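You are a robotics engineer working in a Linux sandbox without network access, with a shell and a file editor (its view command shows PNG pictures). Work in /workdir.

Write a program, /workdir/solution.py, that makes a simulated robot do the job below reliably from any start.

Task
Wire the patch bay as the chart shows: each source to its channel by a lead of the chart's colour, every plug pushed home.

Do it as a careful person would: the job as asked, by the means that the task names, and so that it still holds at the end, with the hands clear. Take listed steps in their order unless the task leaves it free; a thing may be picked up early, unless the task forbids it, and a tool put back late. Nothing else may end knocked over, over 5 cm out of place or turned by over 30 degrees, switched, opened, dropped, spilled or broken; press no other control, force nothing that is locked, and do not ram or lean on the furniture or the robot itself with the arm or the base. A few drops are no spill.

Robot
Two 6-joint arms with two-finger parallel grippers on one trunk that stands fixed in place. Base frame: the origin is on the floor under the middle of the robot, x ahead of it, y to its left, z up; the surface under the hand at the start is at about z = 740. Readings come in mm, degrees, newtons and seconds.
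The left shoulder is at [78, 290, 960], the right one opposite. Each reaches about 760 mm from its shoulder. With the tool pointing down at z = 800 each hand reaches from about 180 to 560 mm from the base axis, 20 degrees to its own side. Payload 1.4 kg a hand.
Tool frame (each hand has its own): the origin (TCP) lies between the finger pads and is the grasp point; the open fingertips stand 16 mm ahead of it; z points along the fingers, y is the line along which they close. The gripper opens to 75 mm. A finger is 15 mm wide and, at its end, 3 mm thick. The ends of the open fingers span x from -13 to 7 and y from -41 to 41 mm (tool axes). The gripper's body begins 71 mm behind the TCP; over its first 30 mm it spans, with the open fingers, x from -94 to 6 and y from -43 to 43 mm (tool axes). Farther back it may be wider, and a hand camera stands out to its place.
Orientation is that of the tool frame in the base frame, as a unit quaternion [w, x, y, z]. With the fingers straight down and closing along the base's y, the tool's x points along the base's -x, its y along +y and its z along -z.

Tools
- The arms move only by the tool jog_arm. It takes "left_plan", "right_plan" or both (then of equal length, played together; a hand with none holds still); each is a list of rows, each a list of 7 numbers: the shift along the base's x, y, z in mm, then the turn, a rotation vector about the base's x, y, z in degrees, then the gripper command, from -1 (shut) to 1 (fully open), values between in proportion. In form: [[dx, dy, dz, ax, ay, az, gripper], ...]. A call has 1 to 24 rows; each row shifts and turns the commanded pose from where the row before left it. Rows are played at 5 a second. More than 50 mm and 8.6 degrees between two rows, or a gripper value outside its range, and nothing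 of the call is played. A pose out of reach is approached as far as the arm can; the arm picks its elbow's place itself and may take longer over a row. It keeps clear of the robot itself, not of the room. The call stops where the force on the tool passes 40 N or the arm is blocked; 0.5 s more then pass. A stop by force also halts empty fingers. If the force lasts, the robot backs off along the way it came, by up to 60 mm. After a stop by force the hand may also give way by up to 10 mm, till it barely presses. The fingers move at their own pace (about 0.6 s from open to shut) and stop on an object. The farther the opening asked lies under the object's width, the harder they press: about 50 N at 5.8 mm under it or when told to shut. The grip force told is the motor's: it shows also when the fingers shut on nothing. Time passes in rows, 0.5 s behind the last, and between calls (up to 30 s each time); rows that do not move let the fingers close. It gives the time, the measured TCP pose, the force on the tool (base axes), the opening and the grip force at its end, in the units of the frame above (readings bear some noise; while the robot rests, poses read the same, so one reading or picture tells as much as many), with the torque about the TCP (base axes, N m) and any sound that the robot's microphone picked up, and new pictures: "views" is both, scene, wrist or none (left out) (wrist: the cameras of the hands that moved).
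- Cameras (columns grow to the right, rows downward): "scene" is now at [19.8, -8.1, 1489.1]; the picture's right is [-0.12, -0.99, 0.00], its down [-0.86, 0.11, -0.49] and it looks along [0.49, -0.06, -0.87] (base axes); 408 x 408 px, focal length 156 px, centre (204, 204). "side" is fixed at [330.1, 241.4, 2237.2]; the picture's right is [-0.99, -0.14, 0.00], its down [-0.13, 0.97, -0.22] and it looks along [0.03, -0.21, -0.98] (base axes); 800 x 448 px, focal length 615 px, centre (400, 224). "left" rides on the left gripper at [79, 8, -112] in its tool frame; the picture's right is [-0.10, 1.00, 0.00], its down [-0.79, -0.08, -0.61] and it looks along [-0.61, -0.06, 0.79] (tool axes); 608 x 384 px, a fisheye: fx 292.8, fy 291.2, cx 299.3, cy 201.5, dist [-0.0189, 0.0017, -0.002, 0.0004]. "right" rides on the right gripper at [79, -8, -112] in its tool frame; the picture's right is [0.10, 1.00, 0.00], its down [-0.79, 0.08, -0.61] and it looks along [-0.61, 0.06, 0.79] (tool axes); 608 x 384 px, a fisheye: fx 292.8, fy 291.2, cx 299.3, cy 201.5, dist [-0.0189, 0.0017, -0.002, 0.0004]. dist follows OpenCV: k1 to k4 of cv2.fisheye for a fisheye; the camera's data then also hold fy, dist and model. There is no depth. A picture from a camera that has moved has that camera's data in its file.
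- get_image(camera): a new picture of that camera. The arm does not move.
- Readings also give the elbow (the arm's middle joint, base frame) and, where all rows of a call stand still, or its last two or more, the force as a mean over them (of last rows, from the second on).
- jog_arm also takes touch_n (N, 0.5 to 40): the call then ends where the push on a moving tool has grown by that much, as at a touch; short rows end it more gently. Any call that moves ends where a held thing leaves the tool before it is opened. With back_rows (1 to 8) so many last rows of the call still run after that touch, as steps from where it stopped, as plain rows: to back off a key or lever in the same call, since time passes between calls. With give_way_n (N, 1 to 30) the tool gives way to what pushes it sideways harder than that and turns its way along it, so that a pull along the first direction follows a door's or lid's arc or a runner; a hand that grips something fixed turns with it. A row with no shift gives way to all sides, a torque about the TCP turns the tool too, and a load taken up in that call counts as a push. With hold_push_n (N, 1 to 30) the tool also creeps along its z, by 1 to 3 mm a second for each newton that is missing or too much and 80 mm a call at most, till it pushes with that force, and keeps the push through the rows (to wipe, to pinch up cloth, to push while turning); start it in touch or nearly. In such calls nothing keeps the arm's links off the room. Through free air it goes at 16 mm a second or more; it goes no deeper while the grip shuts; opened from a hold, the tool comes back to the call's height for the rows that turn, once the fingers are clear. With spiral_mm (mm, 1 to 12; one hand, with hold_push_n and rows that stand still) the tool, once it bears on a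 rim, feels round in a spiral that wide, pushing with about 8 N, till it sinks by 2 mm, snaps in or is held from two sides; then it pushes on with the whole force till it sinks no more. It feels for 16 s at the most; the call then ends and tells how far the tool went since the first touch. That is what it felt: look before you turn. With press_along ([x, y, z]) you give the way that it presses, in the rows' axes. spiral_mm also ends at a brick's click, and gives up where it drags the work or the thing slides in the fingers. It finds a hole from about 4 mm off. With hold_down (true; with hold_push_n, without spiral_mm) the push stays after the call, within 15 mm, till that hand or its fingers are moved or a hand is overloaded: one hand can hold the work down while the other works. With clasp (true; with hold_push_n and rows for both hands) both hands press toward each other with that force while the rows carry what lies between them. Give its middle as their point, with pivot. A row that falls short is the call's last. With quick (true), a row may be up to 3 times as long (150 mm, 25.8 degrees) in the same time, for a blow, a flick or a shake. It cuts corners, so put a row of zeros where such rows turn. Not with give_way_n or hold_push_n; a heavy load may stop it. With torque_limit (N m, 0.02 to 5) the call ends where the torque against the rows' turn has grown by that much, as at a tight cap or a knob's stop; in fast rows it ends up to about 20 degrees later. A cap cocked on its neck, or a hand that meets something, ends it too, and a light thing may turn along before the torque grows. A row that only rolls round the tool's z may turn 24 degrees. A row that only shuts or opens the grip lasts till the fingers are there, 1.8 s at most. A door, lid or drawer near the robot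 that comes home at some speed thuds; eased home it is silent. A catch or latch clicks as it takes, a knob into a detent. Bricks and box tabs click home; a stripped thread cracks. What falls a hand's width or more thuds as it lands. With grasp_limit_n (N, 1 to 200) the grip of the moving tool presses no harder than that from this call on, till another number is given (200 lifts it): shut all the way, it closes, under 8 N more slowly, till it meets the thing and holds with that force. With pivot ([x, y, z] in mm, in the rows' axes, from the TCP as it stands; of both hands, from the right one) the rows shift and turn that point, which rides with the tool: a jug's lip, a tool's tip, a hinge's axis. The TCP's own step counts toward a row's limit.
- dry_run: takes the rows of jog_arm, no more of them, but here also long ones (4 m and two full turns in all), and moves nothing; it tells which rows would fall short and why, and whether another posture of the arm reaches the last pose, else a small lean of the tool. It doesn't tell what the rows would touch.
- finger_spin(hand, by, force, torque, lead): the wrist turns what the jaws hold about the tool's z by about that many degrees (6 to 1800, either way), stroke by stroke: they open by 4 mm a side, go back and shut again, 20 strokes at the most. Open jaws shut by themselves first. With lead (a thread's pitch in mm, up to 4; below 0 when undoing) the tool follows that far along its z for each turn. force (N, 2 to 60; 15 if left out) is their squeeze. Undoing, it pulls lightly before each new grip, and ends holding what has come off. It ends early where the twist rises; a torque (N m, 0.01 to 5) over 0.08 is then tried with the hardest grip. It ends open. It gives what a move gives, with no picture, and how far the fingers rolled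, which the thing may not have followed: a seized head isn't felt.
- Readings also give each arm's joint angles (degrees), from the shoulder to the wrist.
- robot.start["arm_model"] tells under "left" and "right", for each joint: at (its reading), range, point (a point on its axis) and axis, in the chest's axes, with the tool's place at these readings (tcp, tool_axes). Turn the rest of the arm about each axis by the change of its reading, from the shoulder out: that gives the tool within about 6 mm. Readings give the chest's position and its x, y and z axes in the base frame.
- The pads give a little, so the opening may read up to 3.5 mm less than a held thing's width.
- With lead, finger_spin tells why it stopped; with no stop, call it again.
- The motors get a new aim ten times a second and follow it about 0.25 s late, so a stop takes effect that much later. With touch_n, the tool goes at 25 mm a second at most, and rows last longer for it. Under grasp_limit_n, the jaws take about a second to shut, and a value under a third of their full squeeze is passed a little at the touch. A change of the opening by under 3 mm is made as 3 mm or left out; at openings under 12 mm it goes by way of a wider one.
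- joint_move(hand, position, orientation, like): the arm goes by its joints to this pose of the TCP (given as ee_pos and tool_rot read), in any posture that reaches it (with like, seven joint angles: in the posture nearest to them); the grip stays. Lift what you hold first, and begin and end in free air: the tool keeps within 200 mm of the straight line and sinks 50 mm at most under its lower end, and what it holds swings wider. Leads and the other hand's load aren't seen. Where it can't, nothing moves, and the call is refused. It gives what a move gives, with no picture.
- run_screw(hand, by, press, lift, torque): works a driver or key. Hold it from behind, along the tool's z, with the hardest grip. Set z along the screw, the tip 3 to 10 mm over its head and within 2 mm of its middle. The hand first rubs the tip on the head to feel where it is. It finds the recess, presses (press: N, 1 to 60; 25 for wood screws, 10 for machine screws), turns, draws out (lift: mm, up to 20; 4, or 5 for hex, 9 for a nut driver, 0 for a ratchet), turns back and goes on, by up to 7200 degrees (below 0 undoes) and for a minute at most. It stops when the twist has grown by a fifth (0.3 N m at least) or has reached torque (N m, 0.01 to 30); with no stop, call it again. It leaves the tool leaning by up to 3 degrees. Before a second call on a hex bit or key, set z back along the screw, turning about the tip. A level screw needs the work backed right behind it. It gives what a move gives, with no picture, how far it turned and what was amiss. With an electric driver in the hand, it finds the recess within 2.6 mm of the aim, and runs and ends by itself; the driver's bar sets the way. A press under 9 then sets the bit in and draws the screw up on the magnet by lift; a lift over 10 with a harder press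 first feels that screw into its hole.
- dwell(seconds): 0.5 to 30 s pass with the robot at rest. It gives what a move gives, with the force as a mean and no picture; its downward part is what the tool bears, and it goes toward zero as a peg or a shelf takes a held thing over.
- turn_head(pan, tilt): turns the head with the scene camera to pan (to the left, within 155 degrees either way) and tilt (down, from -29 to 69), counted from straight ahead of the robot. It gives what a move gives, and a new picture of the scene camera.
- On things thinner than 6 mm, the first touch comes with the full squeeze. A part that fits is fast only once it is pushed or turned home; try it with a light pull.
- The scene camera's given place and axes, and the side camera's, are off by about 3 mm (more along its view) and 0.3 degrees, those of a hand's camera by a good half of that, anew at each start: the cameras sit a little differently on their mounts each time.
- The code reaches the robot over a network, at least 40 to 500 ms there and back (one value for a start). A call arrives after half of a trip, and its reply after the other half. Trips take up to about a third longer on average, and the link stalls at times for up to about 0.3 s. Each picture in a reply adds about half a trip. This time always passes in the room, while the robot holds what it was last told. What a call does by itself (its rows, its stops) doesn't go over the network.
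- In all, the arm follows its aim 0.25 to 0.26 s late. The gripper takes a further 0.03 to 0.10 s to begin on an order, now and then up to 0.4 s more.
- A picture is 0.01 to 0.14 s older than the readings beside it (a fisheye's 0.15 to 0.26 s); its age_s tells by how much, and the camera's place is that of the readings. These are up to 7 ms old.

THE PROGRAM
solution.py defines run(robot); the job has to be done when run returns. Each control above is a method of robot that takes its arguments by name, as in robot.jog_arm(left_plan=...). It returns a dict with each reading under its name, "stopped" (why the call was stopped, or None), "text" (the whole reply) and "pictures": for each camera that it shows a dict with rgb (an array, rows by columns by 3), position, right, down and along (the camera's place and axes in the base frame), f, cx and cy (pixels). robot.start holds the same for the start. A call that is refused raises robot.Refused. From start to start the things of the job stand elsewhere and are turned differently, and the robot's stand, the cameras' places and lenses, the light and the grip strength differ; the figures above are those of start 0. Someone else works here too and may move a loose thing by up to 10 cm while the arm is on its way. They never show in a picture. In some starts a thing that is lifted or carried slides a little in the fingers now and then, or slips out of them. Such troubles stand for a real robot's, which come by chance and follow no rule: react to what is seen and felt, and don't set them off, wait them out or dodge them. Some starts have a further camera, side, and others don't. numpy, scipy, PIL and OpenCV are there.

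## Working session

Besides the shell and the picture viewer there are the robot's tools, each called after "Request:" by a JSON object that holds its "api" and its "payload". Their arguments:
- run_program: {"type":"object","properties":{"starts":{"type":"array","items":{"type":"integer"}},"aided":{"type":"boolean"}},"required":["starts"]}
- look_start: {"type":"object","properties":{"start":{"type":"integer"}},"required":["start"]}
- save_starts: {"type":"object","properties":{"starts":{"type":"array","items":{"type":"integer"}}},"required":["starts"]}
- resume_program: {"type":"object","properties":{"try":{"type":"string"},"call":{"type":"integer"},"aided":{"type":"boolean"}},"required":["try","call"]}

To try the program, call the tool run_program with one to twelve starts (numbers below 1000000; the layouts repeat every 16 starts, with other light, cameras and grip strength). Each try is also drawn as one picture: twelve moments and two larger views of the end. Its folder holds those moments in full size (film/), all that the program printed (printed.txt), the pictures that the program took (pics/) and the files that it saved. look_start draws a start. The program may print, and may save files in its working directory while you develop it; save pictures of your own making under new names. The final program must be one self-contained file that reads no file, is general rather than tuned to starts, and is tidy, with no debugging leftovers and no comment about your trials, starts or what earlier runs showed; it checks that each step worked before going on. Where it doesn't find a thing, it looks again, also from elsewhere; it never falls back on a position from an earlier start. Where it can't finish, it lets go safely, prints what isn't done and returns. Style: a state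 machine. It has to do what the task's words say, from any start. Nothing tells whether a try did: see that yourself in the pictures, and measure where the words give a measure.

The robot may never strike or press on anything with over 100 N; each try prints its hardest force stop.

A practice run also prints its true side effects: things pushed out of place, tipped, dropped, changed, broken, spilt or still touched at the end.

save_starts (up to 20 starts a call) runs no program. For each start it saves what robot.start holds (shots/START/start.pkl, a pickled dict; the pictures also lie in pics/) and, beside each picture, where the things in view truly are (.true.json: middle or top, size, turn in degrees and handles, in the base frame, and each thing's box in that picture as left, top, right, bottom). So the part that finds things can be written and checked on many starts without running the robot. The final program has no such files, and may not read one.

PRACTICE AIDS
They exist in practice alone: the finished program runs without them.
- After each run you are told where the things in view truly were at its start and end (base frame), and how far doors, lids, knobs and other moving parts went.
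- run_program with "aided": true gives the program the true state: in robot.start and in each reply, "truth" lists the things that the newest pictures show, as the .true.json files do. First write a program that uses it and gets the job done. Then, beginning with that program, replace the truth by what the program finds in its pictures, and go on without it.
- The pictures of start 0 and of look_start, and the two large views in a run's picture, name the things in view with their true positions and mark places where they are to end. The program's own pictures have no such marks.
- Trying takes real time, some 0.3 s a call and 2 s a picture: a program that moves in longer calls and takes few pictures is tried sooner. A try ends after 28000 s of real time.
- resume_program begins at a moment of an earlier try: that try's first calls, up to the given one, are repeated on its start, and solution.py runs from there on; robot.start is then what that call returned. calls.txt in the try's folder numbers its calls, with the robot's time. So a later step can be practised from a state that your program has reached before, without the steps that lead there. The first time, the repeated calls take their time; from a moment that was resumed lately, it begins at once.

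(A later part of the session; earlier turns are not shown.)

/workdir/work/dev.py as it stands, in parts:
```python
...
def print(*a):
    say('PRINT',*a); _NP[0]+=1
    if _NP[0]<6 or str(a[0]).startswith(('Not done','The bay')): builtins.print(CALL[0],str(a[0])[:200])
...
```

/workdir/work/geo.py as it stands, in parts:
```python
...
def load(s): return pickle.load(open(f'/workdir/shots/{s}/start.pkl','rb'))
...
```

Request:
{"api": "run_program", "payload": {"starts": [1133,1281,1283,1284,1286,1287,1289,1290,1291,1292,1294,1295]}}

```text
start 1133: the program ran to its end; ended at 3000 s after 1014 calls; force stops 0; side effects: none; picture: runs/035_start1133/film.png
truly, at the start (base frame, mm): red patch lead middle [540.0, 349.0, 743.0]; red patch plug middle [544.0, 243.0, 747.0], turned 111.0 degrees; red patch plug middle [504.0, 249.0, 747.0], turned 127.0 degrees; red patch lead middle [375.0, -298.0, 743.0]; red patch plug middle [372.0, -190.0, 747.0], turned 93.0 degrees; red patch plug middle [334.0, -199.0, 747.0], turned -171.0 degrees; red patch lead middle [667.0, -450.0, 743.0]; red patch plug middle [694.0, -346.0, 747.0], turned 115.0 degrees; red patch plug middle [654.0, -344.0, 747.0], turned 141.0 degrees; blue patch lead middle [315.0, 367.0, 744.0]; blue patch plug middle [333.0, 261.0, 747.0], turned -85.0 degrees; blue patch plug middle [292.0, 262.0, 747.0], turned 146.0 degrees; blue patch lead middle [560.0, -457.0, 743.0]; blue patch plug middle [569.0, -350.0, 747.0], turned 21.0 degrees; blue patch plug middle [529.0, -354.0, 747.0], turned 115.0 degrees; blue patch lead middle [308.0, -139.0, 743.0]
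truly, at the end (base frame, mm): red patch lead middle [368.0, 111.0, 782.0]; red patch plug middle [459.0, 58.0, 810.0], turned 84.0 degrees; red patch plug middle [467.0, 146.0, 774.0], turned 84.0 degrees; red patch lead middle [367.0, 76.0, 783.0]; red patch plug middle [463.0, 102.0, 810.0], turned 79.0 degrees; red patch plug middle [454.0, 14.0, 774.0], turned -96.0 degrees; red patch lead middle [368.0, 113.0, 771.0]; red patch plug middle [463.0, 102.0, 774.0], turned -95.0 degrees; red patch plug middle [467.0, 145.0, 810.0], turned -93.0 degrees; blue patch lead middle [353.0, 24.0, 779.0]; blue patch plug middle [459.0, 58.0, 774.0], turned 85.0 degrees; blue patch plug middle [450.0, -30.0, 810.0], turned -97.0 degrees; blue patch lead middle [346.0, -106.0, 784.0]; blue patch plug middle [445.0, -73.0, 810.0], turned 84.0 degrees; blue patch plug middle [437.0, -161.0, 774.0], turned -97.0 degrees; blue patch lead middle [351.0, -16.0, 772.0]
263 ENTER: the blue plug doesn't show between the fingers
269 ENTER: the blue plug doesn't show between the fingers
429 SHIFT: the right arm: the arm would meet the robot's body
531 PICK: the red plug isn't where it was
785 PICK: the yellow plug sits badly in the fingers
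1014 The bay is wired as the chart shows.

start 1281: the program ran to its end; ended at 2301 s after 766 calls; force stops 0; side effects: none; picture: runs/035_start1281/film.png
truly, at the start (base frame, mm): red patch lead middle [426.0, 184.0, 743.0]; red patch plug middle [405.0, 87.0, 747.0], turned 150.0 degrees; red patch plug middle [366.0, 94.0, 747.0], turned -6.0 degrees; red patch lead middle [319.0, -396.0, 743.0]; red patch plug middle [284.0, -295.0, 747.0], turned 157.0 degrees; red patch plug middle [249.0, -315.0, 747.0], turned 135.0 degrees; red patch lead middle [571.0, -467.0, 743.0]; red patch plug middle [617.0, -370.0, 747.0], turned 112.0 degrees; red patch plug middle [578.0, -360.0, 747.0], turned 90.0 degrees; blue patch lead middle [303.0, 188.0, 743.0]; blue patch plug middle [282.0, 83.0, 747.0], turned -10.0 degrees; blue patch plug middle [245.0, 98.0, 747.0], turned 100.0 degrees; blue patch lead middle [503.0, -485.0, 743.0]; blue patch plug middle [499.0, -378.0, 747.0], turned 35.0 degrees; blue patch plug middle [460.0, -387.0, 747.0], turned 90.0 degrees; blue patch lead middle [395.0, -260.0, 743.0]
truly, at the end (base frame, mm): red patch lead middle [366.0, 20.0, 767.0]; red patch plug middle [463.0, 48.0, 810.0], turned 88.0 degrees; red patch plug middle [458.0, -40.0, 774.0], turned 87.0 degrees; red patch lead middle [366.0, 83.0, 769.0]; red patch plug middle [463.0, 48.0, 774.0], turned -94.0 degrees; red patch plug middle [466.0, 92.0, 810.0], turned -94.0 degrees; red patch lead middle [364.0, 47.0, 771.0]; red patch plug middle [461.0, 4.0, 810.0], turned 77.0 degrees; red patch plug middle [466.0, 92.0, 774.0], turned -93.0 degrees; blue patch lead middle [355.0, -78.0, 773.0]; blue patch plug middle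 [458.0, -40.0, 810.0], turned 88.0 degrees; blue patch plug middle [452.0, -128.0, 774.0], turned 87.0 degrees; blue patch lead middle [366.0, -43.0, 775.0]; blue patch plug middle [461.0, 4.0, 774.0], turned -92.0 degrees; blue patch plug middle [455.0, -83.0, 810.0], turned -92.0 degrees; blue patch lead middle [350.0, -163.0, 773.0]
397 SEAT: the right arm: stopped in row 17 (right hand): the arm was blocked; the commanded pose is now the measured one
508 SEAT: the left arm: the arm would meet the other arm
766 The bay is wired as the chart shows.

start 1283: the program ran to its end; ended at 2348 s after 808 calls; force stops 0; side effects: none; picture: runs/035_start1283/film.png
truly, at the start (base frame, mm): red patch lead middle [514.0, 350.0, 743.0]; red patch plug middle [540.0, 247.0, 747.0], turned 50.0 degrees; red patch plug middle [500.0, 244.0, 747.0], turned 168.0 degrees; red patch lead middle [329.0, -291.0, 743.0]; red patch plug middle [369.0, -191.0, 747.0], turned 108.0 degrees; red patch plug middle [330.0, -184.0, 747.0], turned 135.0 degrees; red patch lead middle [625.0, -451.0, 743.0]; red patch plug middle [667.0, -353.0, 747.0], turned 106.0 degrees; red patch plug middle [628.0, -344.0, 747.0], turned 133.0 degrees; blue patch lead middle [385.0, 324.0, 743.0]; blue patch plug middle [382.0, 218.0, 747.0], turned -7.0 degrees; blue patch plug middle [343.0, 224.0, 747.0], turned 155.0 degrees; blue patch lead middle [542.0, -421.0, 743.0]; blue patch plug middle [553.0, -315.0, 747.0], turned 20.0 degrees; blue patch plug middle [514.0, -318.0, 747.0], turned 113.0 degrees; blue patch lead middle [334.0, -35.0, 743.0]
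truly, at the end (base frame, mm): red patch lead middle [389.0, 83.0, 781.0]; red patch plug middle [484.0, 47.0, 810.0], turned 92.0 degrees; red patch plug middle [480.0, 135.0, 774.0], turned 93.0 degrees; red patch lead middle [391.0, 43.0, 773.0]; red patch plug middle [482.0, 91.0, 810.0], turned 91.0 degrees; red patch plug middle [485.0, 3.0, 774.0], turned 92.0 degrees; red patch lead middle [391.0, 84.0, 779.0]; red patch plug middle [482.0, 91.0, 774.0], turned -88.0 degrees; red patch plug middle [480.0, 135.0, 810.0], turned -87.0 degrees; blue patch lead middle [397.0, -8.0, 771.0]; blue patch plug middle [487.0, -41.0, 810.0], turned 93.0 degrees; blue patch plug middle [484.0, 47.0, 774.0], turned -87.0 degrees; blue patch lead middle [397.0, -127.0, 780.0]; blue patch plug middle [489.0, -85.0, 810.0], turned 91.0 degrees; blue patch plug middle [493.0, -172.0, 774.0], turned 90.0 degrees; blue patch lead middle [395.0, -27.0, 765.0]
623 PICK: the red plug isn't where it was
808 The bay is wired as the chart shows.

start 1284: the program ran to its end; ended at 2145 s after 809 calls; force stops 3, the hardest at 40 N; side effects: none; picture: runs/035_start1284/film.png
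truly, at the start (base frame, mm): red patch lead middle [423.0, 119.0, 743.0]; red patch plug middle [427.0, 13.0, 747.0], turned 67.0 degrees; red patch plug middle [387.0, 19.0, 747.0], turned 137.0 degrees; red patch lead middle [302.0, -432.0, 743.0]; red patch plug middle [322.0, -327.0, 747.0], turned 119.0 degrees; red patch plug middle [282.0, -327.0, 747.0], turned 145.0 degrees; red patch lead middle [574.0, -537.0, 743.0]; red patch plug middle [628.0, -444.0, 747.0], turned 105.0 degrees; red patch plug middle [590.0, -430.0, 747.0], turned 112.0 degrees; blue patch lead middle [320.0, 231.0, 743.0]; blue patch plug middle [360.0, 132.0, 747.0], turned 23.0 degrees; blue patch plug middle [321.0, 124.0, 747.0], turned 133.0 degrees; blue patch lead middle [518.0, -530.0, 743.0]; blue patch plug middle [546.0, -427.0, 747.0], turned 10.0 degrees; blue patch plug middle [506.0, -424.0, 747.0], turned 108.0 degrees; blue patch lead middle [407.0, -241.0, 743.0]
truly, at the end (base frame, mm): red patch lead middle [403.0, -8.0, 765.0]; red patch plug middle [495.0, 26.0, 810.0], turned 107.0 degrees; red patch plug middle [500.0, -18.0, 774.0], turned -84.0 degrees; red patch lead middle [411.0, -68.0, 776.0]; red patch plug middle [500.0, -18.0, 810.0], turned 88.0 degrees; red patch plug middle [510.0, -105.0, 774.0], turned -83.0 degrees; red patch lead middle [405.0, -25.0, 782.0]; red patch plug middle [494.0, 26.0, 774.0], turned -85.0 degrees; red patch plug middle [505.0, -61.0, 810.0], turned 93.0 degrees; blue patch lead middle [431.0, -247.0, 781.0]; blue patch plug middle [530.0, -280.0, 774.0], turned 97.0 degrees; blue patch plug middle [520.0, -193.0, 810.0], turned -84.0 degrees; blue patch lead middle [420.0, -157.0, 782.0]; blue patch plug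 middle [510.0, -105.0, 810.0], turned 96.0 degrees; blue patch plug middle [520.0, -192.0, 774.0], turned -83.0 degrees; blue patch lead middle [410.0, -119.0, 774.0]
319 SEAT: the right arm: stopped in row 8 (right hand): the force on the tool passed its limit at 40 N (the readings are from after the stop); the commanded pose is now the measured one
524 SEAT: the right arm: stopped in row 8 (right hand): the force on the tool passed its limit at 40 N (the readings are from after the stop); the commanded pose is now the measured one
583 SHOVE: the left arm: stopped in row 4 (right hand): the held thing left the tool; the commanded pose is now the measured one
734 SEAT: the left arm: stopped in row 5 (left hand): the force on the tool passed its limit at 40 N (the readings are from after the stop); the commanded pose is now the measured one
809 The bay is wired as the chart shows.

start 1286: the program ran to its end; ended at 2674 s after 851 calls; force stops 1, the hardest at 40 N; side effects: none; picture: runs/035_start1286/film.png
truly, at the start (base frame, mm): red patch lead middle [575.0, 193.0, 743.0]; red patch plug middle [595.0, 88.0, 747.0], turned 130.0 degrees; red patch plug middle [555.0, 88.0, 747.0], turned 128.0 degrees; red patch lead middle [440.0, -463.0, 743.0]; red patch plug middle [433.0, -354.0, 747.0], turned 34.0 degrees; red patch plug middle [395.0, -368.0, 747.0], turned -175.0 degrees; red patch lead middle [634.0, -577.0, 745.0]; red patch plug middle [704.0, -496.0, 747.0], turned 148.0 degrees; red patch plug middle [684.0, -486.0, 747.0], turned 142.0 degrees; blue patch lead middle [380.0, 142.0, 743.0]; blue patch plug middle [412.0, 40.0, 747.0], turned 18.0 degrees; blue patch plug middle [372.0, 35.0, 747.0], turned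 128.0 degrees; blue patch lead middle [579.0, -607.0, 745.0]; blue patch plug middle [593.0, -505.0, 747.0], turned 5.0 degrees; blue patch plug middle [559.0, -499.0, 747.0], turned 1.0 degrees; blue patch lead middle [457.0, -175.0, 743.0]
truly, at the end (base frame, mm): red patch lead middle [401.0, -79.0, 778.0]; red patch plug middle [494.0, -32.0, 810.0], turned 13.0 degrees; red patch plug middle [505.0, -75.0, 774.0], turned 106.0 degrees; red patch lead middle [428.0, -137.0, 773.0]; red patch plug middle [505.0, -75.0, 810.0], turned -65.0 degrees; red patch plug middle [529.0, -160.0, 774.0], turned -74.0 degrees; red patch lead middle [413.0, -105.0, 775.0]; red patch plug middle [494.0, -33.0, 774.0], turned 106.0 degrees; red patch plug middle [517.0, -117.0, 810.0], turned 92.0 degrees; blue patch lead middle [451.0, -227.0, 779.0]; blue patch plug middle [552.0, -245.0, 774.0], turned 105.0 degrees; blue patch plug middle [529.0, -160.0, 810.0], turned 108.0 degrees; blue patch lead middle [473.0, -306.0, 780.0]; blue patch plug middle [552.0, -245.0, 810.0], turned 105.0 degrees; blue patch plug middle [575.0, -329.0, 774.0], turned 105.0 degrees; blue patch lead middle [437.0, -192.0, 767.0]
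210 SEAT: the right arm: stopped in row 8 (right hand): the force on the tool passed its limit at 40 N (the readings are from after the stop); the commanded pose is now the measured one
352 PICK: the fingers didn't close on the plug alone
504 ENTER: the yellow plug doesn't show between the fingers
851 The bay is wired as the chart shows.

start 1287: the program ran to its end; ended at 2550 s after 847 calls; force stops 1, the hardest at 40 N; side effects: none; picture: runs/035_start1287/film.png
truly, at the start (base frame, mm): red patch lead middle [544.0, 391.0, 744.0]; red patch plug middle [551.0, 282.0, 747.0], turned 53.0 degrees; red patch plug middle [518.0, 291.0, 747.0], turned -122.0 degrees; red patch lead middle [339.0, -335.0, 743.0]; red patch plug middle [374.0, -233.0, 747.0], turned 111.0 degrees; red patch plug middle [334.0, -227.0, 747.0], turned 137.0 degrees; red patch lead middle [673.0, -410.0, 743.0]; red patch plug middle [639.0, -308.0, 747.0], turned 148.0 degrees; red patch plug middle [604.0, -328.0, 747.0], turned 174.0 degrees; blue patch lead middle [268.0, 282.0, 743.0]; blue patch plug middle [333.0, 196.0, 747.0], turned -156.0 degrees; blue patch plug middle [297.0, 179.0, 747.0], turned -156.0 degrees; blue patch lead middle [535.0, -459.0, 743.0]; blue patch plug middle [554.0, -354.0, 747.0], turned 16.0 degrees; blue patch plug middle [514.0, -355.0, 747.0], turned 109.0 degrees; blue patch lead middle [347.0, -53.0, 743.0]
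truly, at the end (base frame, mm): red patch lead middle [380.0, 124.0, 786.0]; red patch plug middle [481.0, 92.0, 774.0], turned -95.0 degrees; red patch plug middle [485.0, 136.0, 810.0], turned -92.0 degrees; red patch lead middle [382.0, 53.0, 778.0]; red patch plug middle [481.0, 92.0, 810.0], turned 84.0 degrees; red patch plug middle [474.0, 5.0, 774.0], turned 85.0 degrees; red patch lead middle [388.0, 90.0, 778.0]; red patch plug middle [485.0, 136.0, 774.0], turned -93.0 degrees; red patch plug middle [478.0, 49.0, 810.0], turned -94.0 degrees; blue patch lead middle [378.0, 14.0, 788.0]; blue patch plug middle [471.0, -39.0, 810.0], turned 85.0 degrees; blue patch plug middle [478.0, 48.0, 774.0], turned -95.0 degrees; blue patch lead middle [370.0, -116.0, 782.0]; blue patch plug middle [467.0, -83.0, 810.0], turned 84.0 degrees; blue patch plug middle [460.0, -170.0, 774.0], turned -93.0 degrees; blue patch lead middle [380.0, -12.0, 767.0]
116 SEAT: the right arm: stopped in row 14 (right hand): the force on the tool passed its limit at 40 N (the readings are from after the stop); the commanded pose is now the measured one
847 The bay is wired as the chart shows.

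start 1289: the program ran to its end; ended at 2258 s after 857 calls; force stops 0; side effects: none; picture: runs/035_start1289/film.png
truly, at the start (base frame, mm): red patch lead middle [531.0, 194.0, 743.0]; red patch plug middle [549.0, 89.0, 747.0], turned 118.0 degrees; red patch plug middle [509.0, 90.0, 747.0], turned 135.0 degrees; red patch lead middle [335.0, -464.0, 743.0]; red patch plug middle [332.0, -357.0, 747.0], turned 136.0 degrees; red patch plug middle [293.0, -365.0, 747.0], turned 144.0 degrees; red patch lead middle [641.0, -578.0, 743.0]; red patch plug middle [663.0, -473.0, 747.0], turned 118.0 degrees; red patch plug middle [623.0, -473.0, 747.0], turned 144.0 degrees; blue patch lead middle [417.0, 72.0, 743.0]; blue patch plug middle [412.0, -35.0, 747.0], turned -2.0 degrees; blue patch plug middle [373.0, -25.0, 747.0], turned 108.0 degrees; blue patch lead middle [527.0, -617.0, 743.0]; blue patch plug middle [564.0, -517.0, 747.0], turned 6.0 degrees; blue patch plug middle [524.0, -510.0, 747.0], turned 99.0 degrees; blue patch lead middle [375.0, -305.0, 743.0]
truly, at the end (base frame, mm): red patch lead middle [381.0, -42.0, 778.0]; red patch plug middle [481.0, -14.0, 810.0], turned 85.0 degrees; red patch plug middle [484.0, -58.0, 774.0], turned 94.0 degrees; red patch lead middle [384.0, -71.0, 773.0]; red patch plug middle [487.0, -102.0, 810.0], turned 87.0 degrees; red patch plug middle [481.0, -14.0, 774.0], turned -86.0 degrees; red patch lead middle [394.0, -99.0, 778.0]; red patch plug middle [484.0, -58.0, 810.0], turned 88.0 degrees; red patch plug middle [488.0, -145.0, 774.0], turned -87.0 degrees; blue patch lead middle [396.0, -158.0, 777.0]; blue patch plug middle [492.0, -189.0, 810.0], turned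 99.0 degrees; blue patch plug middle [486.0, -102.0, 774.0], turned -88.0 degrees; blue patch lead middle [402.0, -280.0, 781.0]; blue patch plug middle [494.0, -234.0, 810.0], turned 93.0 degrees; blue patch plug middle [500.0, -321.0, 774.0], turned -86.0 degrees; blue patch lead middle [391.0, -191.0, 775.0]
178 SEAT: the right arm: stopped in row 11 (right hand): the arm was blocked; the commanded pose is now the measured one
730 PICK: the yellow plug sits badly in the fingers
857 The bay is wired as the chart shows.

start 1290: the program ran to its end; ended at 2572 s after 941 calls; force stops 0; side effects: none; picture: runs/035_start1290/film.png
truly, at the start (base frame, mm): red patch lead middle [524.0, 401.0, 747.0]; red patch plug middle [567.0, 307.0, 747.0], turned -151.0 degrees; red patch plug middle [528.0, 299.0, 748.0], turned -163.0 degrees; red patch lead middle [445.0, -248.0, 743.0]; red patch plug middle [452.0, -141.0, 747.0], turned 126.0 degrees; red patch plug middle [413.0, -146.0, 747.0], turned 132.0 degrees; red patch lead middle [663.0, -417.0, 743.0]; red patch plug middle [677.0, -310.0, 747.0], turned 23.0 degrees; red patch plug middle [645.0, -313.0, 747.0], turned 7.0 degrees; blue patch lead middle [379.0, 346.0, 745.0]; blue patch plug middle [384.0, 240.0, 747.0], turned 174.0 degrees; blue patch plug middle [353.0, 242.0, 747.0], turned 175.0 degrees; blue patch lead middle [575.0, -373.0, 743.0]; blue patch plug middle [595.0, -268.0, 747.0], turned 12.0 degrees; blue patch plug middle [555.0, -268.0, 747.0], turned 110.0 degrees; blue patch lead middle [399.0, -20.0, 743.0]
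truly, at the end (base frame, mm): red patch lead middle [398.0, 115.0, 776.0]; red patch plug middle [502.0, 88.0, 810.0], turned -83.0 degrees; red patch plug middle [491.0, 175.0, 774.0], turned -82.0 degrees; red patch lead middle [409.0, 78.0, 773.0]; red patch plug middle [497.0, 131.0, 810.0], turned 94.0 degrees; red patch plug middle [507.0, 44.0, 774.0], turned 97.0 degrees; red patch lead middle [400.0, 127.0, 770.0]; red patch plug middle [497.0, 131.0, 774.0], turned -115.0 degrees; red patch plug middle [491.0, 175.0, 810.0], turned -79.0 degrees; blue patch lead middle [421.0, 26.0, 770.0]; blue patch plug middle [513.0, 1.0, 810.0], turned 99.0 degrees; blue patch plug middle [502.0, 88.0, 774.0], turned -82.0 degrees; blue patch lead middle [429.0, -95.0, 781.0]; blue patch plug middle [518.0, -43.0, 810.0], turned 96.0 degrees; blue patch plug middle [529.0, -130.0, 774.0], turned -83.0 degrees; blue patch lead middle [420.0, 8.0, 765.0]
596 ENTER: the red plug doesn't show between the fingers
600 ENTER: the red plug doesn't show between the fingers
759 ENTER: the plug didn't find channel 1
887 SEAT: the right arm: stopped in row 11 (right hand): the arm was blocked; the commanded pose is now the measured one
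941 The bay is wired as the chart shows.

start 1291: the program ran to its end; ended at 2207 s after 781 calls; force stops 0; side effects: none; picture: runs/035_start1291/film.png
truly, at the start (base frame, mm): red patch lead middle [541.0, 205.0, 743.0]; red patch plug middle [551.0, 99.0, 747.0], turned 115.0 degrees; red patch plug middle [511.0, 102.0, 747.0], turned 131.0 degrees; red patch lead middle [293.0, -464.0, 743.0]; red patch plug middle [354.0, -376.0, 747.0], turned 95.0 degrees; red patch plug middle [317.0, -360.0, 747.0], turned 122.0 degrees; red patch lead middle [682.0, -595.0, 743.0]; red patch plug middle [686.0, -488.0, 747.0], turned 127.0 degrees; red patch plug middle [647.0, -494.0, 747.0], turned 154.0 degrees; blue patch lead middle [382.0, 93.0, 747.0]; blue patch plug middle [385.0, -15.0, 747.0], turned 169.0 degrees; blue patch plug middle [345.0, -8.0, 747.0], turned 169.0 degrees; blue patch lead middle [550.0, -598.0, 743.0]; blue patch plug middle [566.0, -493.0, 747.0], turned 17.0 degrees; blue patch plug middle [526.0, -494.0, 747.0], turned 111.0 degrees; blue patch lead middle [395.0, -231.0, 743.0]
truly, at the end (base frame, mm): red patch lead middle [361.0, -85.0, 772.0]; red patch plug middle [464.0, -53.0, 810.0], turned -101.0 degrees; red patch plug middle [455.0, -140.0, 774.0], turned 84.0 degrees; red patch lead middle [363.0, -48.0, 776.0]; red patch plug middle [460.0, -97.0, 810.0], turned -94.0 degrees; red patch plug middle [469.0, -9.0, 774.0], turned -96.0 degrees; red patch lead middle [372.0, -9.0, 785.0]; red patch plug middle [469.0, -9.0, 810.0], turned 84.0 degrees; red patch plug middle [464.0, -53.0, 774.0], turned -96.0 degrees; blue patch lead middle [351.0, -259.0, 770.0]; blue patch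 plug middle [436.0, -315.0, 774.0], turned 83.0 degrees; blue patch plug middle [446.0, -228.0, 810.0], turned 88.0 degrees; blue patch lead middle [361.0, -135.0, 780.0]; blue patch plug middle [460.0, -97.0, 774.0], turned -90.0 degrees; blue patch plug middle [450.0, -184.0, 810.0], turned -94.0 degrees; blue patch lead middle [350.0, -171.0, 776.0]
540 PICK: the fingers didn't close on the plug alone
630 SEAT: the bay's front doesn't show
781 The bay is wired as the chart shows.

start 1292: the program ran to its end; ended at 2395 s after 823 calls; force stops 0; side effects: none; picture: runs/035_start1292/film.png
truly, at the start (base frame, mm): red patch lead middle [510.0, 365.0, 743.0]; red patch plug middle [539.0, 262.0, 747.0], turned 124.0 degrees; red patch plug middle [499.0, 259.0, 747.0], turned 141.0 degrees; red patch lead middle [393.0, -408.0, 743.0]; red patch plug middle [388.0, -301.0, 747.0], turned 150.0 degrees; red patch plug middle [349.0, -310.0, 747.0], turned 162.0 degrees; red patch lead middle [610.0, -446.0, 743.0]; red patch plug middle [623.0, -339.0, 747.0], turned 123.0 degrees; red patch plug middle [583.0, -342.0, 747.0], turned 149.0 degrees; blue patch lead middle [339.0, 335.0, 743.0]; blue patch plug middle [369.0, 232.0, 747.0], turned 18.0 degrees; blue patch plug middle [329.0, 228.0, 747.0], turned 127.0 degrees; blue patch lead middle [516.0, -431.0, 743.0]; blue patch plug middle [541.0, -327.0, 747.0], turned 13.0 degrees; blue patch plug middle [501.0, -325.0, 747.0], turned 106.0 degrees; blue patch lead middle [366.0, -78.0, 743.0]
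truly, at the end (base frame, mm): red patch lead middle [382.0, 79.0, 777.0]; red patch plug middle [489.0, 103.0, 810.0], turned 81.0 degrees; red patch plug middle [472.0, 17.0, 774.0], turned 79.0 degrees; red patch lead middle [396.0, 123.0, 773.0]; red patch plug middle [489.0, 103.0, 774.0], turned -101.0 degrees; red patch plug middle [498.0, 146.0, 810.0], turned -100.0 degrees; red patch lead middle [395.0, 122.0, 781.0]; red patch plug middle [498.0, 146.0, 774.0], turned -100.0 degrees; red patch plug middle [481.0, 60.0, 810.0], turned -102.0 degrees; blue patch lead middle [366.0, -7.0, 773.0]; blue patch plug middle [472.0, 16.0, 810.0], turned 81.0 degrees; blue patch plug middle [456.0, -70.0, 774.0], turned 79.0 degrees; blue patch lead middle [372.0, 30.0, 775.0]; blue patch plug middle [464.0, -27.0, 810.0], turned -72.0 degrees; blue patch plug middle [481.0, 60.0, 774.0], turned -100.0 degrees; blue patch lead middle [349.0, -90.0, 775.0]
603 PICK: the red plug sits badly in the fingers
823 The bay is wired as the chart shows.

start 1294: the program ran to its end; ended at 2046 s after 779 calls; force stops 1, the hardest at 40 N; side effects: none; picture: runs/035_start1294/film.png
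truly, at the start (base frame, mm): red patch lead middle [521.0, 255.0, 743.0]; red patch plug middle [537.0, 150.0, 747.0], turned 117.0 degrees; red patch plug middle [497.0, 151.0, 747.0], turned 134.0 degrees; red patch lead middle [356.0, -462.0, 743.0]; red patch plug middle [358.0, -355.0, 747.0], turned 133.0 degrees; red patch plug middle [319.0, -362.0, 747.0], turned 141.0 degrees; red patch lead middle [670.0, -539.0, 743.0]; red patch plug middle [654.0, -433.0, 747.0], turned 138.0 degrees; red patch plug middle [617.0, -446.0, 747.0], turned 165.0 degrees; blue patch lead middle [281.0, 154.0, 743.0]; blue patch plug middle [342.0, 66.0, 747.0], turned 36.0 degrees; blue patch plug middle [306.0, 50.0, 747.0], turned 172.0 degrees; blue patch lead middle [508.0, -577.0, 745.0]; blue patch plug middle [555.0, -487.0, 747.0], turned 160.0 degrees; blue patch plug middle [526.0, -468.0, 747.0], turned -15.0 degrees; blue patch lead middle [400.0, -312.0, 743.0]
truly, at the end (base frame, mm): red patch lead middle [391.0, 23.0, 778.0]; red patch plug middle [492.0, 44.0, 810.0], turned 89.0 degrees; red patch plug middle [492.0, 0.0, 774.0], turned 90.0 degrees; red patch lead middle [392.0, -43.0, 773.0]; red patch plug middle [492.0, -88.0, 774.0], turned -90.0 degrees; red patch plug middle [492.0, 0.0, 810.0], turned -89.0 degrees; red patch lead middle [391.0, -5.0, 774.0]; red patch plug middle [492.0, -44.0, 810.0], turned 87.0 degrees; red patch plug middle [492.0, 44.0, 774.0], turned -90.0 degrees; blue patch lead middle [392.0, -130.0, 771.0]; blue patch plug middle [492.0, -88.0, 810.0], turned 91.0 degrees; blue patch plug middle [491.0, -176.0, 774.0], turned 90.0 degrees; blue patch lead middle [392.0, -94.0, 777.0]; blue patch plug middle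 [492.0, -44.0, 774.0], turned -92.0 degrees; blue patch plug middle [491.0, -132.0, 810.0], turned 90.0 degrees; blue patch lead middle [390.0, -217.0, 775.0]
121 SEAT: the right arm: stopped in row 17 (right hand): the arm was blocked; the commanded pose is now the measured one
235 SEAT: the left arm: stopped in row 8 (left hand): the force on the tool passed its limit at 40 N (the readings are from after the stop); the commanded pose is now the measured one
361 SEAT: the right arm: stopped in row 17 (right hand): the arm was blocked; the commanded pose is now the measured one
617 PICK: the right arm: stopped in row 2 (right hand): the held thing left the tool; the commanded pose is now the measured one
779 The bay is wired as the chart shows.

start 1295: the program ran to its end; ended at 2252 s after 744 calls; force stops 0; side effects: none; picture: runs/035_start1295/film.png
truly, at the start (base frame, mm): red patch lead middle [403.0, 229.0, 743.0]; red patch plug middle [449.0, 132.0, 747.0], turned 135.0 degrees; red patch plug middle [410.0, 122.0, 747.0], turned 150.0 degrees; red patch lead middle [325.0, -327.0, 743.0]; red patch plug middle [355.0, -224.0, 747.0], turned 114.0 degrees; red patch plug middle [315.0, -221.0, 747.0], turned 140.0 degrees; red patch lead middle [673.0, -441.0, 743.0]; red patch plug middle [714.0, -342.0, 747.0], turned 107.0 degrees; red patch plug middle [675.0, -334.0, 747.0], turned 134.0 degrees; blue patch lead middle [328.0, 347.0, 743.0]; blue patch plug middle [360.0, 245.0, 747.0], turned 19.0 degrees; blue patch plug middle [321.0, 240.0, 747.0], turned 129.0 degrees; blue patch lead middle [515.0, -455.0, 743.0]; blue patch plug middle [538.0, -350.0, 747.0], turned 14.0 degrees; blue patch plug middle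 [498.0, -349.0, 747.0], turned 107.0 degrees; blue patch lead middle [409.0, -93.0, 743.0]
truly, at the end (base frame, mm): red patch lead middle [420.0, 59.0, 771.0]; red patch plug middle [523.0, 91.0, 810.0], turned 86.0 degrees; red patch plug middle [513.0, 3.0, 774.0], turned 84.0 degrees; red patch lead middle [422.0, 96.0, 776.0]; red patch plug middle [518.0, 47.0, 810.0], turned -95.0 degrees; red patch plug middle [528.0, 135.0, 774.0], turned -96.0 degrees; red patch lead middle [429.0, 136.0, 776.0]; red patch plug middle [528.0, 135.0, 810.0], turned 83.0 degrees; red patch plug middle [523.0, 91.0, 774.0], turned 84.0 degrees; blue patch lead middle [419.0, 10.0, 778.0]; blue patch plug middle [509.0, -40.0, 810.0], turned 84.0 degrees; blue patch plug middle [518.0, 47.0, 774.0], turned -97.0 degrees; blue patch lead middle [406.0, -110.0, 782.0]; blue patch plug middle [504.0, -84.0, 810.0], turned 84.0 degrees; blue patch plug middle [492.0, -171.0, 774.0], turned 82.0 degrees; blue patch lead middle [410.0, -24.0, 774.0]
407 SEAT: the right arm: stopped in row 17 (right hand): the arm was blocked; the commanded pose is now the measured one
744 The bay is wired as the chart shows.
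```

```bash
cd /workdir; for d in runs/035_*; do python3 - "$d" <<'E'
import sys,re,numpy as np
L=open(sys.argv[1]+'/out.txt').read().split('\n')
c=[l for l in L if '] CHART' in l]; e=[l for l in L if 'END bay' in l]
if c and e:
    a=np.array(re.findall(r'\[([-\d\. ]+)\] (-?[\d\.]+)$',c[-1])[0][0].split(),float); b=np.array(re.findall(r'\[([-\d\. ]+)\]',e[0])[0].split(),float)
    t=[float(l.split()[-1]) for l in L if '] TIP' in l]
    print(sys.argv[1][5:],(b-a)[:2].round(0),round(np.linalg.norm(b-a)),t and (t[0],t[-1]),end=' | ')
E
done; echo; timeout 300 python3 work/sum.py 035 1133 1286 1290 2>&1 | cut -c1-330; grep "] TIP" runs/035_start1286/out.txt | awk '{print $1,$4,$(NF-3),$(NF-2),$(NF-1),$NF}' | awk 'p!=$2{print} {p=$2}'
```

```text
035_start1133 [0. 0.] 0 (-1.1, -3.1) | 035_start1281 [20.  5.] 21 (-2.5, -2.8) | 035_start1283 [0. 0.] 0 (0.2, 2.2) | 035_start1284 [19. -7.] 20 (1.8, 8.1) | 035_start1286 [ 25. -10.] 27 (2.6, 14.8) | 035_start1287 [0. 0.] 0 (-5.0, -2.0) | 035_start1289 [23. -1.] 23 (-0.1, 3.6) | 035_start1290 [0. 0.] 0 (2.7, 5.9) | 035_start1291 [0. 0.] 0 (-6.7, -6.5) | 035_start1292 [0. 0.] 0 (-7.1, -9.4) | 035_start1294 [23.  6.] 23 (-0.6, 1.2) | 035_start1295 [37. 10.] 38 (-3.3, -6.7) | 
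== 035_start1133 
  [24] L7l+0 (-134,174,-81)>(-111,111,62) e4 s31/34 D31 mate(-127,61,69) [59] U9r+0 (-127,61,69) e3 s23/32/31 D31 
  [92] L6r+0 (-83,-30,80)g-7,-10>(-123,60,60) e5 s22/28/36/35 D31 mate(-125,77,63) [129] U4r+0 (-125,77,63) e2 s35/34 D32 
  [155] L5l+0 (159,345,-120)g7,50>(-124,104,60) bot(11 q0.7) bot(10 q0.7) e3 s26/32/34 D31 mate(-101,117,54) [210] U7r+0 (-101,117,54) e3 s21/31/32 D31 
  [243] U5r+0 (-185,230,-162)g-7,-50>(-124,104,60) bot(11 q0.3) held(x4 p-10.8 b15.0) !!263:ENTER: the blue plug doesn't show between the fingers!! !!269:ENTER: the blue plug doesn't show between the fingers!! 
  [289] U5r+22 (-124,-389,-103)g0,10>(-124,104,60) e6 s20/23/33/34 D31 D32 mate(-135,135,72) [332] L3r+0 (-135,135,72) bot(-6 q0.7) e2 s32/35 D32 
  [367] L4l-47 SHIFTr (235,-299,93)g48,0,-40>(-90,243,62) 
  [384] L4l-47 SHIFTr (237,-343,55)g48,0,-10>(-90,243,62) 
  [402] L4l-47 SHIFTr (167,-336,51)g5,0,-170>(-90,243,62) 
  [418] L4l-47 SHIFTr (-103,-187,102)g48,0,-20>(-90,243,62) held(x-2 p-12.4 b7.0) !!429:SHIFT: the right arm: the arm would meet the robot's body!! 
  [442] L4l-47 SHIFTr (-125,-219,65)g20,0,0>(-90,243,62) bot(7 q0.8) held(x-0 p23.3 b6.5) SEARCH 
  [475] L4l-47 (-137,-276,-71)>(-90,243,62) e3 s24/30/35 D31 D31 mate(-60,106,76) [511] U2l+0 SHIFTl (-60,106,76)g20,7,-180 mate(-103,111,87) [524] U2r+0 (-103,111,87)g-7,0 !!531:PICK: the red plug isn't where it was!! mate(-103,110,88) [537] U2r+0 (-103,110,88)g0,-10 bot(-2 q0.4) e4 s34/33 D31 
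  [568] L2l-47 SHIFTr (75,-335,55)g20,0,0>(-89,331,62) held(x-1 p21.3 b7.9) 
  [594] L2l-47 SHIFTr (-4,-229,-44)g5,14,20>(-89,331,62) 
  [615] L2l-47 SHIFTr (0,-294,-50)g5,0,0>(-89,331,62) 
  [631] L8r+0 (50,-298,74)>(-90,-331,-62) e3 s23/34/32 D30 mate(-131,-295,-65) [667] U6r+0 (-131,-295,-65) e3 s24/33/32 D30 
  [696] L2l-47 SHIFTl (-162,-332,-109)g48,7,10>(-89,331,62) 
  [699] L2l-47 SHIFTl (-167,-343,-107)g48,7,20>(-89,331,62) 
  [728] L9r+47 (9,-349,58)>(-101,-281,-60) bot(9 q0.7) e4 s21/30/32/30 D29 D31 mate(-81,-228,-92) [777] U8r+0 (-81,-228,-92)g14,30 held(x9 p1.8 b4.5) !!785:PICK: the yellow plug sits badly in the fingers!! mate(-97,-259,-87) [797] U8l+0 (-97,-259,-87) e3 s36/34 D29 D31 
  [831] L2l-47 (-57,268,-94)g0,10>(-104,236,60) e3 s24/35/35 D33 D31 mate(-97,265,51) [866] U1l+0 (-97,265,51) e3 s26/34/37 D31 
  [903] L1l-47 (32,300,-85)>(-90,375,62) bot(7 q0.7) bot(-8 q0.8) e3 s27/38/36 D32 D31 mate(-123,343,71) [957] U3l+0 (-123,343,71) e11 s27/37/37 D30 
  INSPECT !!1014:The bay is wired as the chart shows.!! END t=3000 real=5438
== 035_start1286 
  [23] L3r+0 (-76,115,96)>(-123,-17,-60) held(x2 p7.3 b8.2) e3 s26/32/32 D31 mate(-145,-46,-71) [59] U5r+0 (-145,-46,-71) bot(6 q0.8) e5 s22/32/32 D31 
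  [96] L4r+0 (-122,-177,105)g0,-30>(-111,-156,-62) bot(-9 q0.7) bot(7 q0.6) e4 s21/26/30/32/32 D30 mate(-131,-96,-61) [146] U2r+0 (-131,-96,-61) e4 s22/31/33 D30 
  [178] L5r+47 (-55,-287,95)g0,-30>(-106,-199,-62) bot(-6 q0.8) e3 s28/29 !!210:SEAT: the right arm: stopped in row 8 (right hand): the force on the t!! D30 mate(-109,-158,-64) [221] U7r+0 (-109,-158,-64) held(x6 p1.3 b6.6) e3 s23/27/31/32 D30 
  [253] U4l-22 (-117,246,-88)>(-89,244,62) e6 s29/36 D31 D32 mate(-96,188,68) [290] L6r+0 (-96,188,68) e3 s22/32/31 D31 
  [322] L7r+47 SHIFTl (163,321,-102)g48,0,30>(-89,-288,-62) 
  [325] L7r+47 SHIFTl (164,322,-107)g48,7,30>(-89,-288,-62) 
  [342] U3r+0 SHIFTr (172,-327,58)g48,-7,-50>(-90,288,62) !!352:PICK: the fingers didn't close on the plug alone!! 
  [358] U3r+0 SHIFTr (156,-324,43)g48,-7,-20>(-90,288,62) bot(-6 q0.8) held(x-3 p-6.2 b7.4) 
  [388] U3r+0 (2,-423,-107)g0,10>(-90,288,62) bot(-6 q0.8) e3 s23/32/31 D29 mate(-86,148,71) [433] L1l+0 (-86,148,71)g0,-50 bot(2 q0.5) held(x6 p4.0 b5.7) e6 s29/36 D30 
  [465] L7r+47 SHIFTl (100,331,-89)g35,0,0>(-89,-288,-62) 
  [481] L7r+47 (-17,308,-79)g7,50>(-89,-288,-62) bot(0 q0.5) !!504:ENTER: the yellow plug doesn't show between the fingers!! e4 s20/25/25/27/26 D29 D31 mate(-48,-120,-71) [531] U9r+0 SHIFTr (-48,-120,-71)g20,14,0 mate(-102,-115,-98) [547] U9r+0 (-102,-115,-98)g7,10 e3 s24/31/32 D30 
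  [578] L8r+0 (-26,-282,68)g-7,-10>(-90,-332,-62) e3 s22/30/31 D31 mate(-129,-272,-74) [612] U6r+0 (-129,-272,-74) bot(6 q0.8) e4 s29/31/31 D30 
  [651] U8r+0 SHIFTl (201,331,-58)g48,0,0>(-90,-332,-62) 
  [654] U8r+0 SHIFTl (201,318,-73)g48,0,10>(-90,-332,-62) 
  [680] U8r+0 (-28,424,64)>(-90,-332,-62) bot(-6 q0.7) e6 s22/31/33/31 D29 mate(-126,-290,-73) [732] L9r+47 (-126,-290,-73) e3 s32/32 D30 D30 SEARCH 
  [770] L2l-47 (47,302,-81)>(-89,331,62) held(x5 p0.8 b6.1) e4 s25/35/35 D31 D31 mate(-110,285,66) [805] U1r+22 (-110,285,66) e4 s25/29/30 D30 D31 
  INSPECT 7:28 !!851:The bay is wired as the chart shows.!! END t=2673 real=5124
== 035_start1290 
  [23] L6r+0 (-116,82,108)>(-124,61,60) e3 s30/34 D31 mate(-137,87,70) [57] U4r+0 (-137,87,70) bot(-6 q0.7) e3 s31/32 D31 
  [92] L4r+47 (-97,-144,94)>(-111,-155,-62) e9 s22/22/22/24/23 D23 D23 D24 D25 s25 s29/29 D30 D30 mate(-131,-132,-72) [177] U2l+0 (-131,-132,-72) e3 s33/34 D30 
  [209] L5l+0 (-10,308,-84)>(-124,-104,-60) e3 s22/32/33 D30 mate(-105,-131,-52) [245] U7r+0 (-105,-131,-52) held(x7 p2.0 b4.9) e3 s23/31/32 D30 
  [276] L7r+47 (-78,-208,44)>(-89,-288,-62) e3 s18/28/27/29/31 D30 D30 mate(-100,-244,-62) [313] U9r+0 (-100,-244,-62) bot(7 q0.8) e3 s27/30/30 D31 
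  [350] L8r+0 (29,-279,98)g0,-10>(-89,-332,-62) e3 s22/31/30 D30 mate(-118,-281,-65) [386] U6r+0 (-118,-281,-65) held(x6 p1.0 b5.5) e3 s28/32/32 D30 
  [418] L3l+0 (-132,253,-97)>(-90,288,62) 
  [421] L3l+0 (-130,253,-127)g0,30>(-90,288,62) e3 s26/35/37 D31 mate(-114,225,64) [454] U5r+0 (-114,225,64) bot(-8 q0.6) held(x5 p2.6 b5.4) e4 s23/31/32 D30 
  [497] L2l-47 SHIFTr (105,-339,84)g48,-7,-20>(-90,331,62) 
  [499] L2l-47 SHIFTr (112,-344,86)g20,14,-170>(-90,331,62) 
  [518] L2l-47 SHIFTr (140,-332,95)g48,-7,-40>(-90,331,62) 
  [538] L2l-47 SHIFTr (50,-340,44)g5,0,-160>(-90,331,62) held(x-10 p-34.0 b3.9) 
  [568] L2l-47 (-112,12,-65)>(-90,331,62) bot(-8 q0.8) bot(-8 q0.8) !!596:ENTER: the red plug doesn't show between the fingers!! !!600:ENTER: the red plug doesn't show between the fingers!! 
  [617] L2l-47 (-145,305,-74)>(-90,331,62) held(x-4 p-8.6 b9.4) e6 s22/29/34 D32 D31 mate(-101,315,68) [658] U1l+0 (-101,315,68) e3 s22/26/33/34 D31 
  [689] L1l-47 (51,302,-103)g0,10>(-90,375,62) e36 !!759:ENTER: the plug didn't find channel 1!! e6 s25/34/34 D32 D31 mate(-125,281,88) [786] U3r+0 (-125,281,88)g0,-10 [789] U3l+0 (-126,298,85)g0,-10 e3 s22/34/32 D30 
  [820] U8r+0 SHIFTl (203,292,-68)g48,7,10>(-89,-332,-62) 
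  [822] U8r+0 SHIFTl (203,294,-75)g48,7,20>(-89,-332,-62) 
  [846] U8r+0 (-131,266,88)>(-89,-332,-62) bot(-6 q0.7) e4 s27/31 !!887:SEAT: the right arm: stopped in row 11 (right hand): the arm was block!! D30 mate(-121,-287,-73) [898] L9r+47 (-121,-287,-73) e3 s29/32/32 D29 D31 
  INSPECT 2:28 7:28 !!941:The bay is wired as the chart shows.!! END t=2572 real=5417
[42 11 504.4 -199.2 793.8] 2.6
[78 4 506.6 -199.1 794.8] 2.8
[126 12 505.6 -199.5 793.9] 2.8
[161 1 506.3 -198.8 793.6] 3.1
[201 13 501.4 -196.9 797.3] 5.1
[235 6 509.3 -198.5 793.3] 7.2
[270 3 518.5 -201.1 798.2] 6.9
[306 14 512.4 -203.1 794.7] 4.5
[415 2 510.9 -202.6 793.3] 4.4
[446 9 519.1 -196.8 793.9] 7.0
[510 15 504.2 -198.8 794.3] 6.9
[562 8 525. -203.8 792.9] 11.0
[595 16 -204.9 793. ] 14.4
[634 5 535.2 -204.4 794.1] 14.2
[711 7 529.3 -205.8 789.6] 14.1
[746 17 529.4 -206.9 794.3] 13.7
[786 10 549.4 -201.4 794.1] 16.1
[821 0 539.1 -210. 791.6] 13.9
```

View /workdir/runs/035_start1286/film.png

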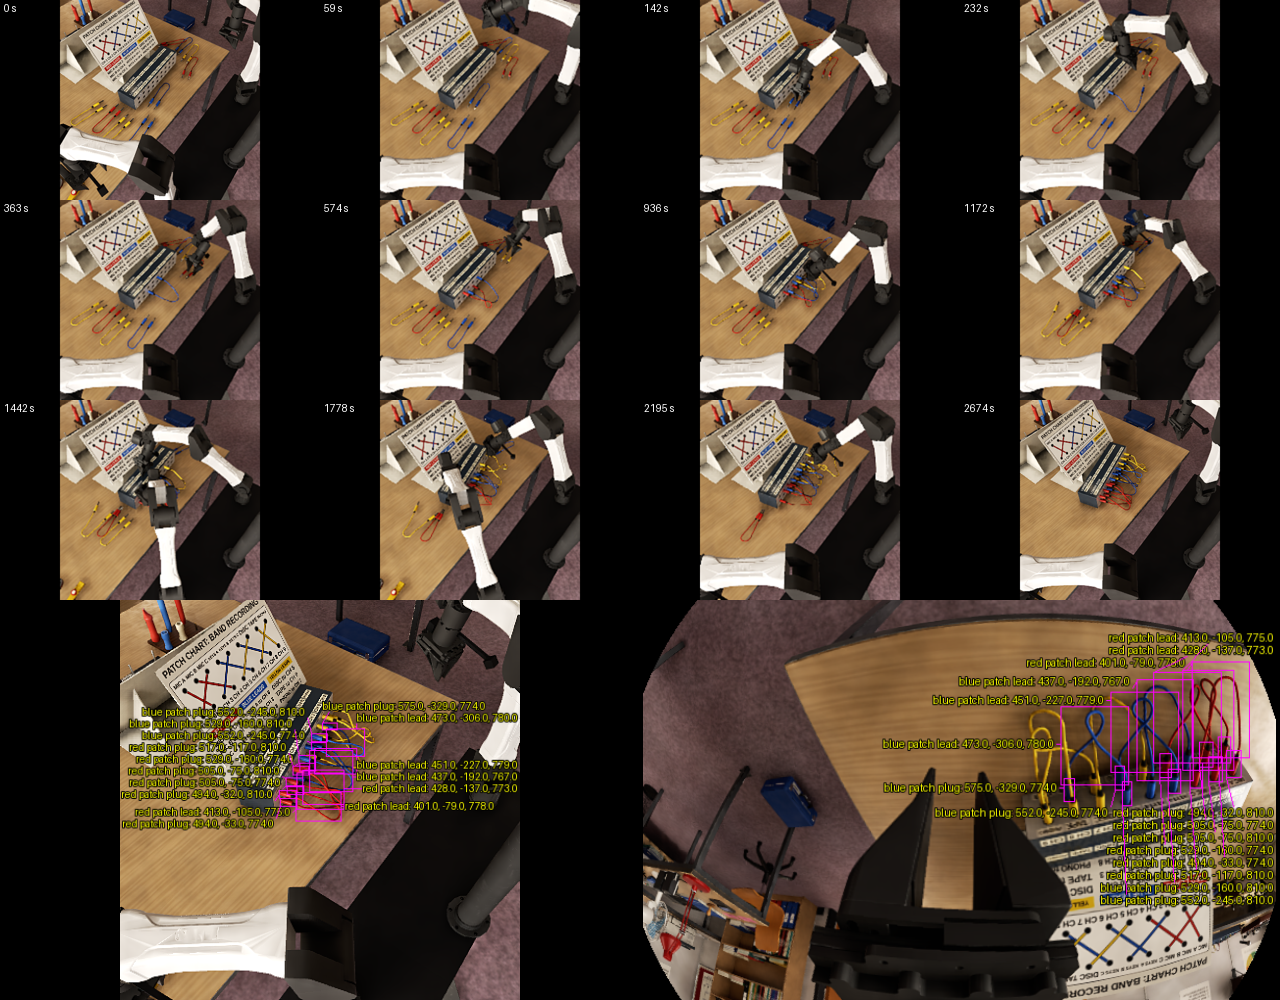

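```bash
cd /workdir && ls shots | head -20 | tr '\n' ' '; python3 - <<'E'
import json,glob,numpy as np
end={1133:((467,145.5),(437,-161),7),1281:((466,92),(452,-128),5),1283:((480,135),(493,-172),7),1284:((494.5,26),(530,-280),7),1286:((494,-32.5),(575,-329),7),1287:((485,136),(460,-170),7),1289:((481,-14),(500,-321),7),1290:((491,175),(529,-130),7),1291:((469,-9),(436,-315),7),1292:((498,146),(456,-70),5),1294:((492,44),(491,-176),5),1295:((528,135),(492,-171),7)}
for s,(a,b,n) in end.items():
    t=None
    for f in glob.glob(f'shots/{s%16}/**/*.true.json',recursive=True):
        j=json.load(open(f)); j=j if isinstance(j,list) else j.get('things',j)
        for x in j:
            if 'bay' in str(x.get('name','')): t=x
    a,b=np.array(a,float),np.array(b,float); u=(a-b)/np.linalg.norm(a-b); nrm=np.array([u[1],-u[0]]); c=a-176*u+(17+55)*nrm
    print(s,c.round(0),round(np.degrees(np.arctan2(nrm[1],nrm[0])),1),{k:v for k,v in t.items() if k not in('box','handles')})
E
```

```text
0 1 10 11 12 13 14 15 2 3 4 5 6 7 8 9 Traceback (most recent call last):
  File "<stdin>", line 10, in <module>
AttributeError: 'NoneType' object has no attribute 'items'
```

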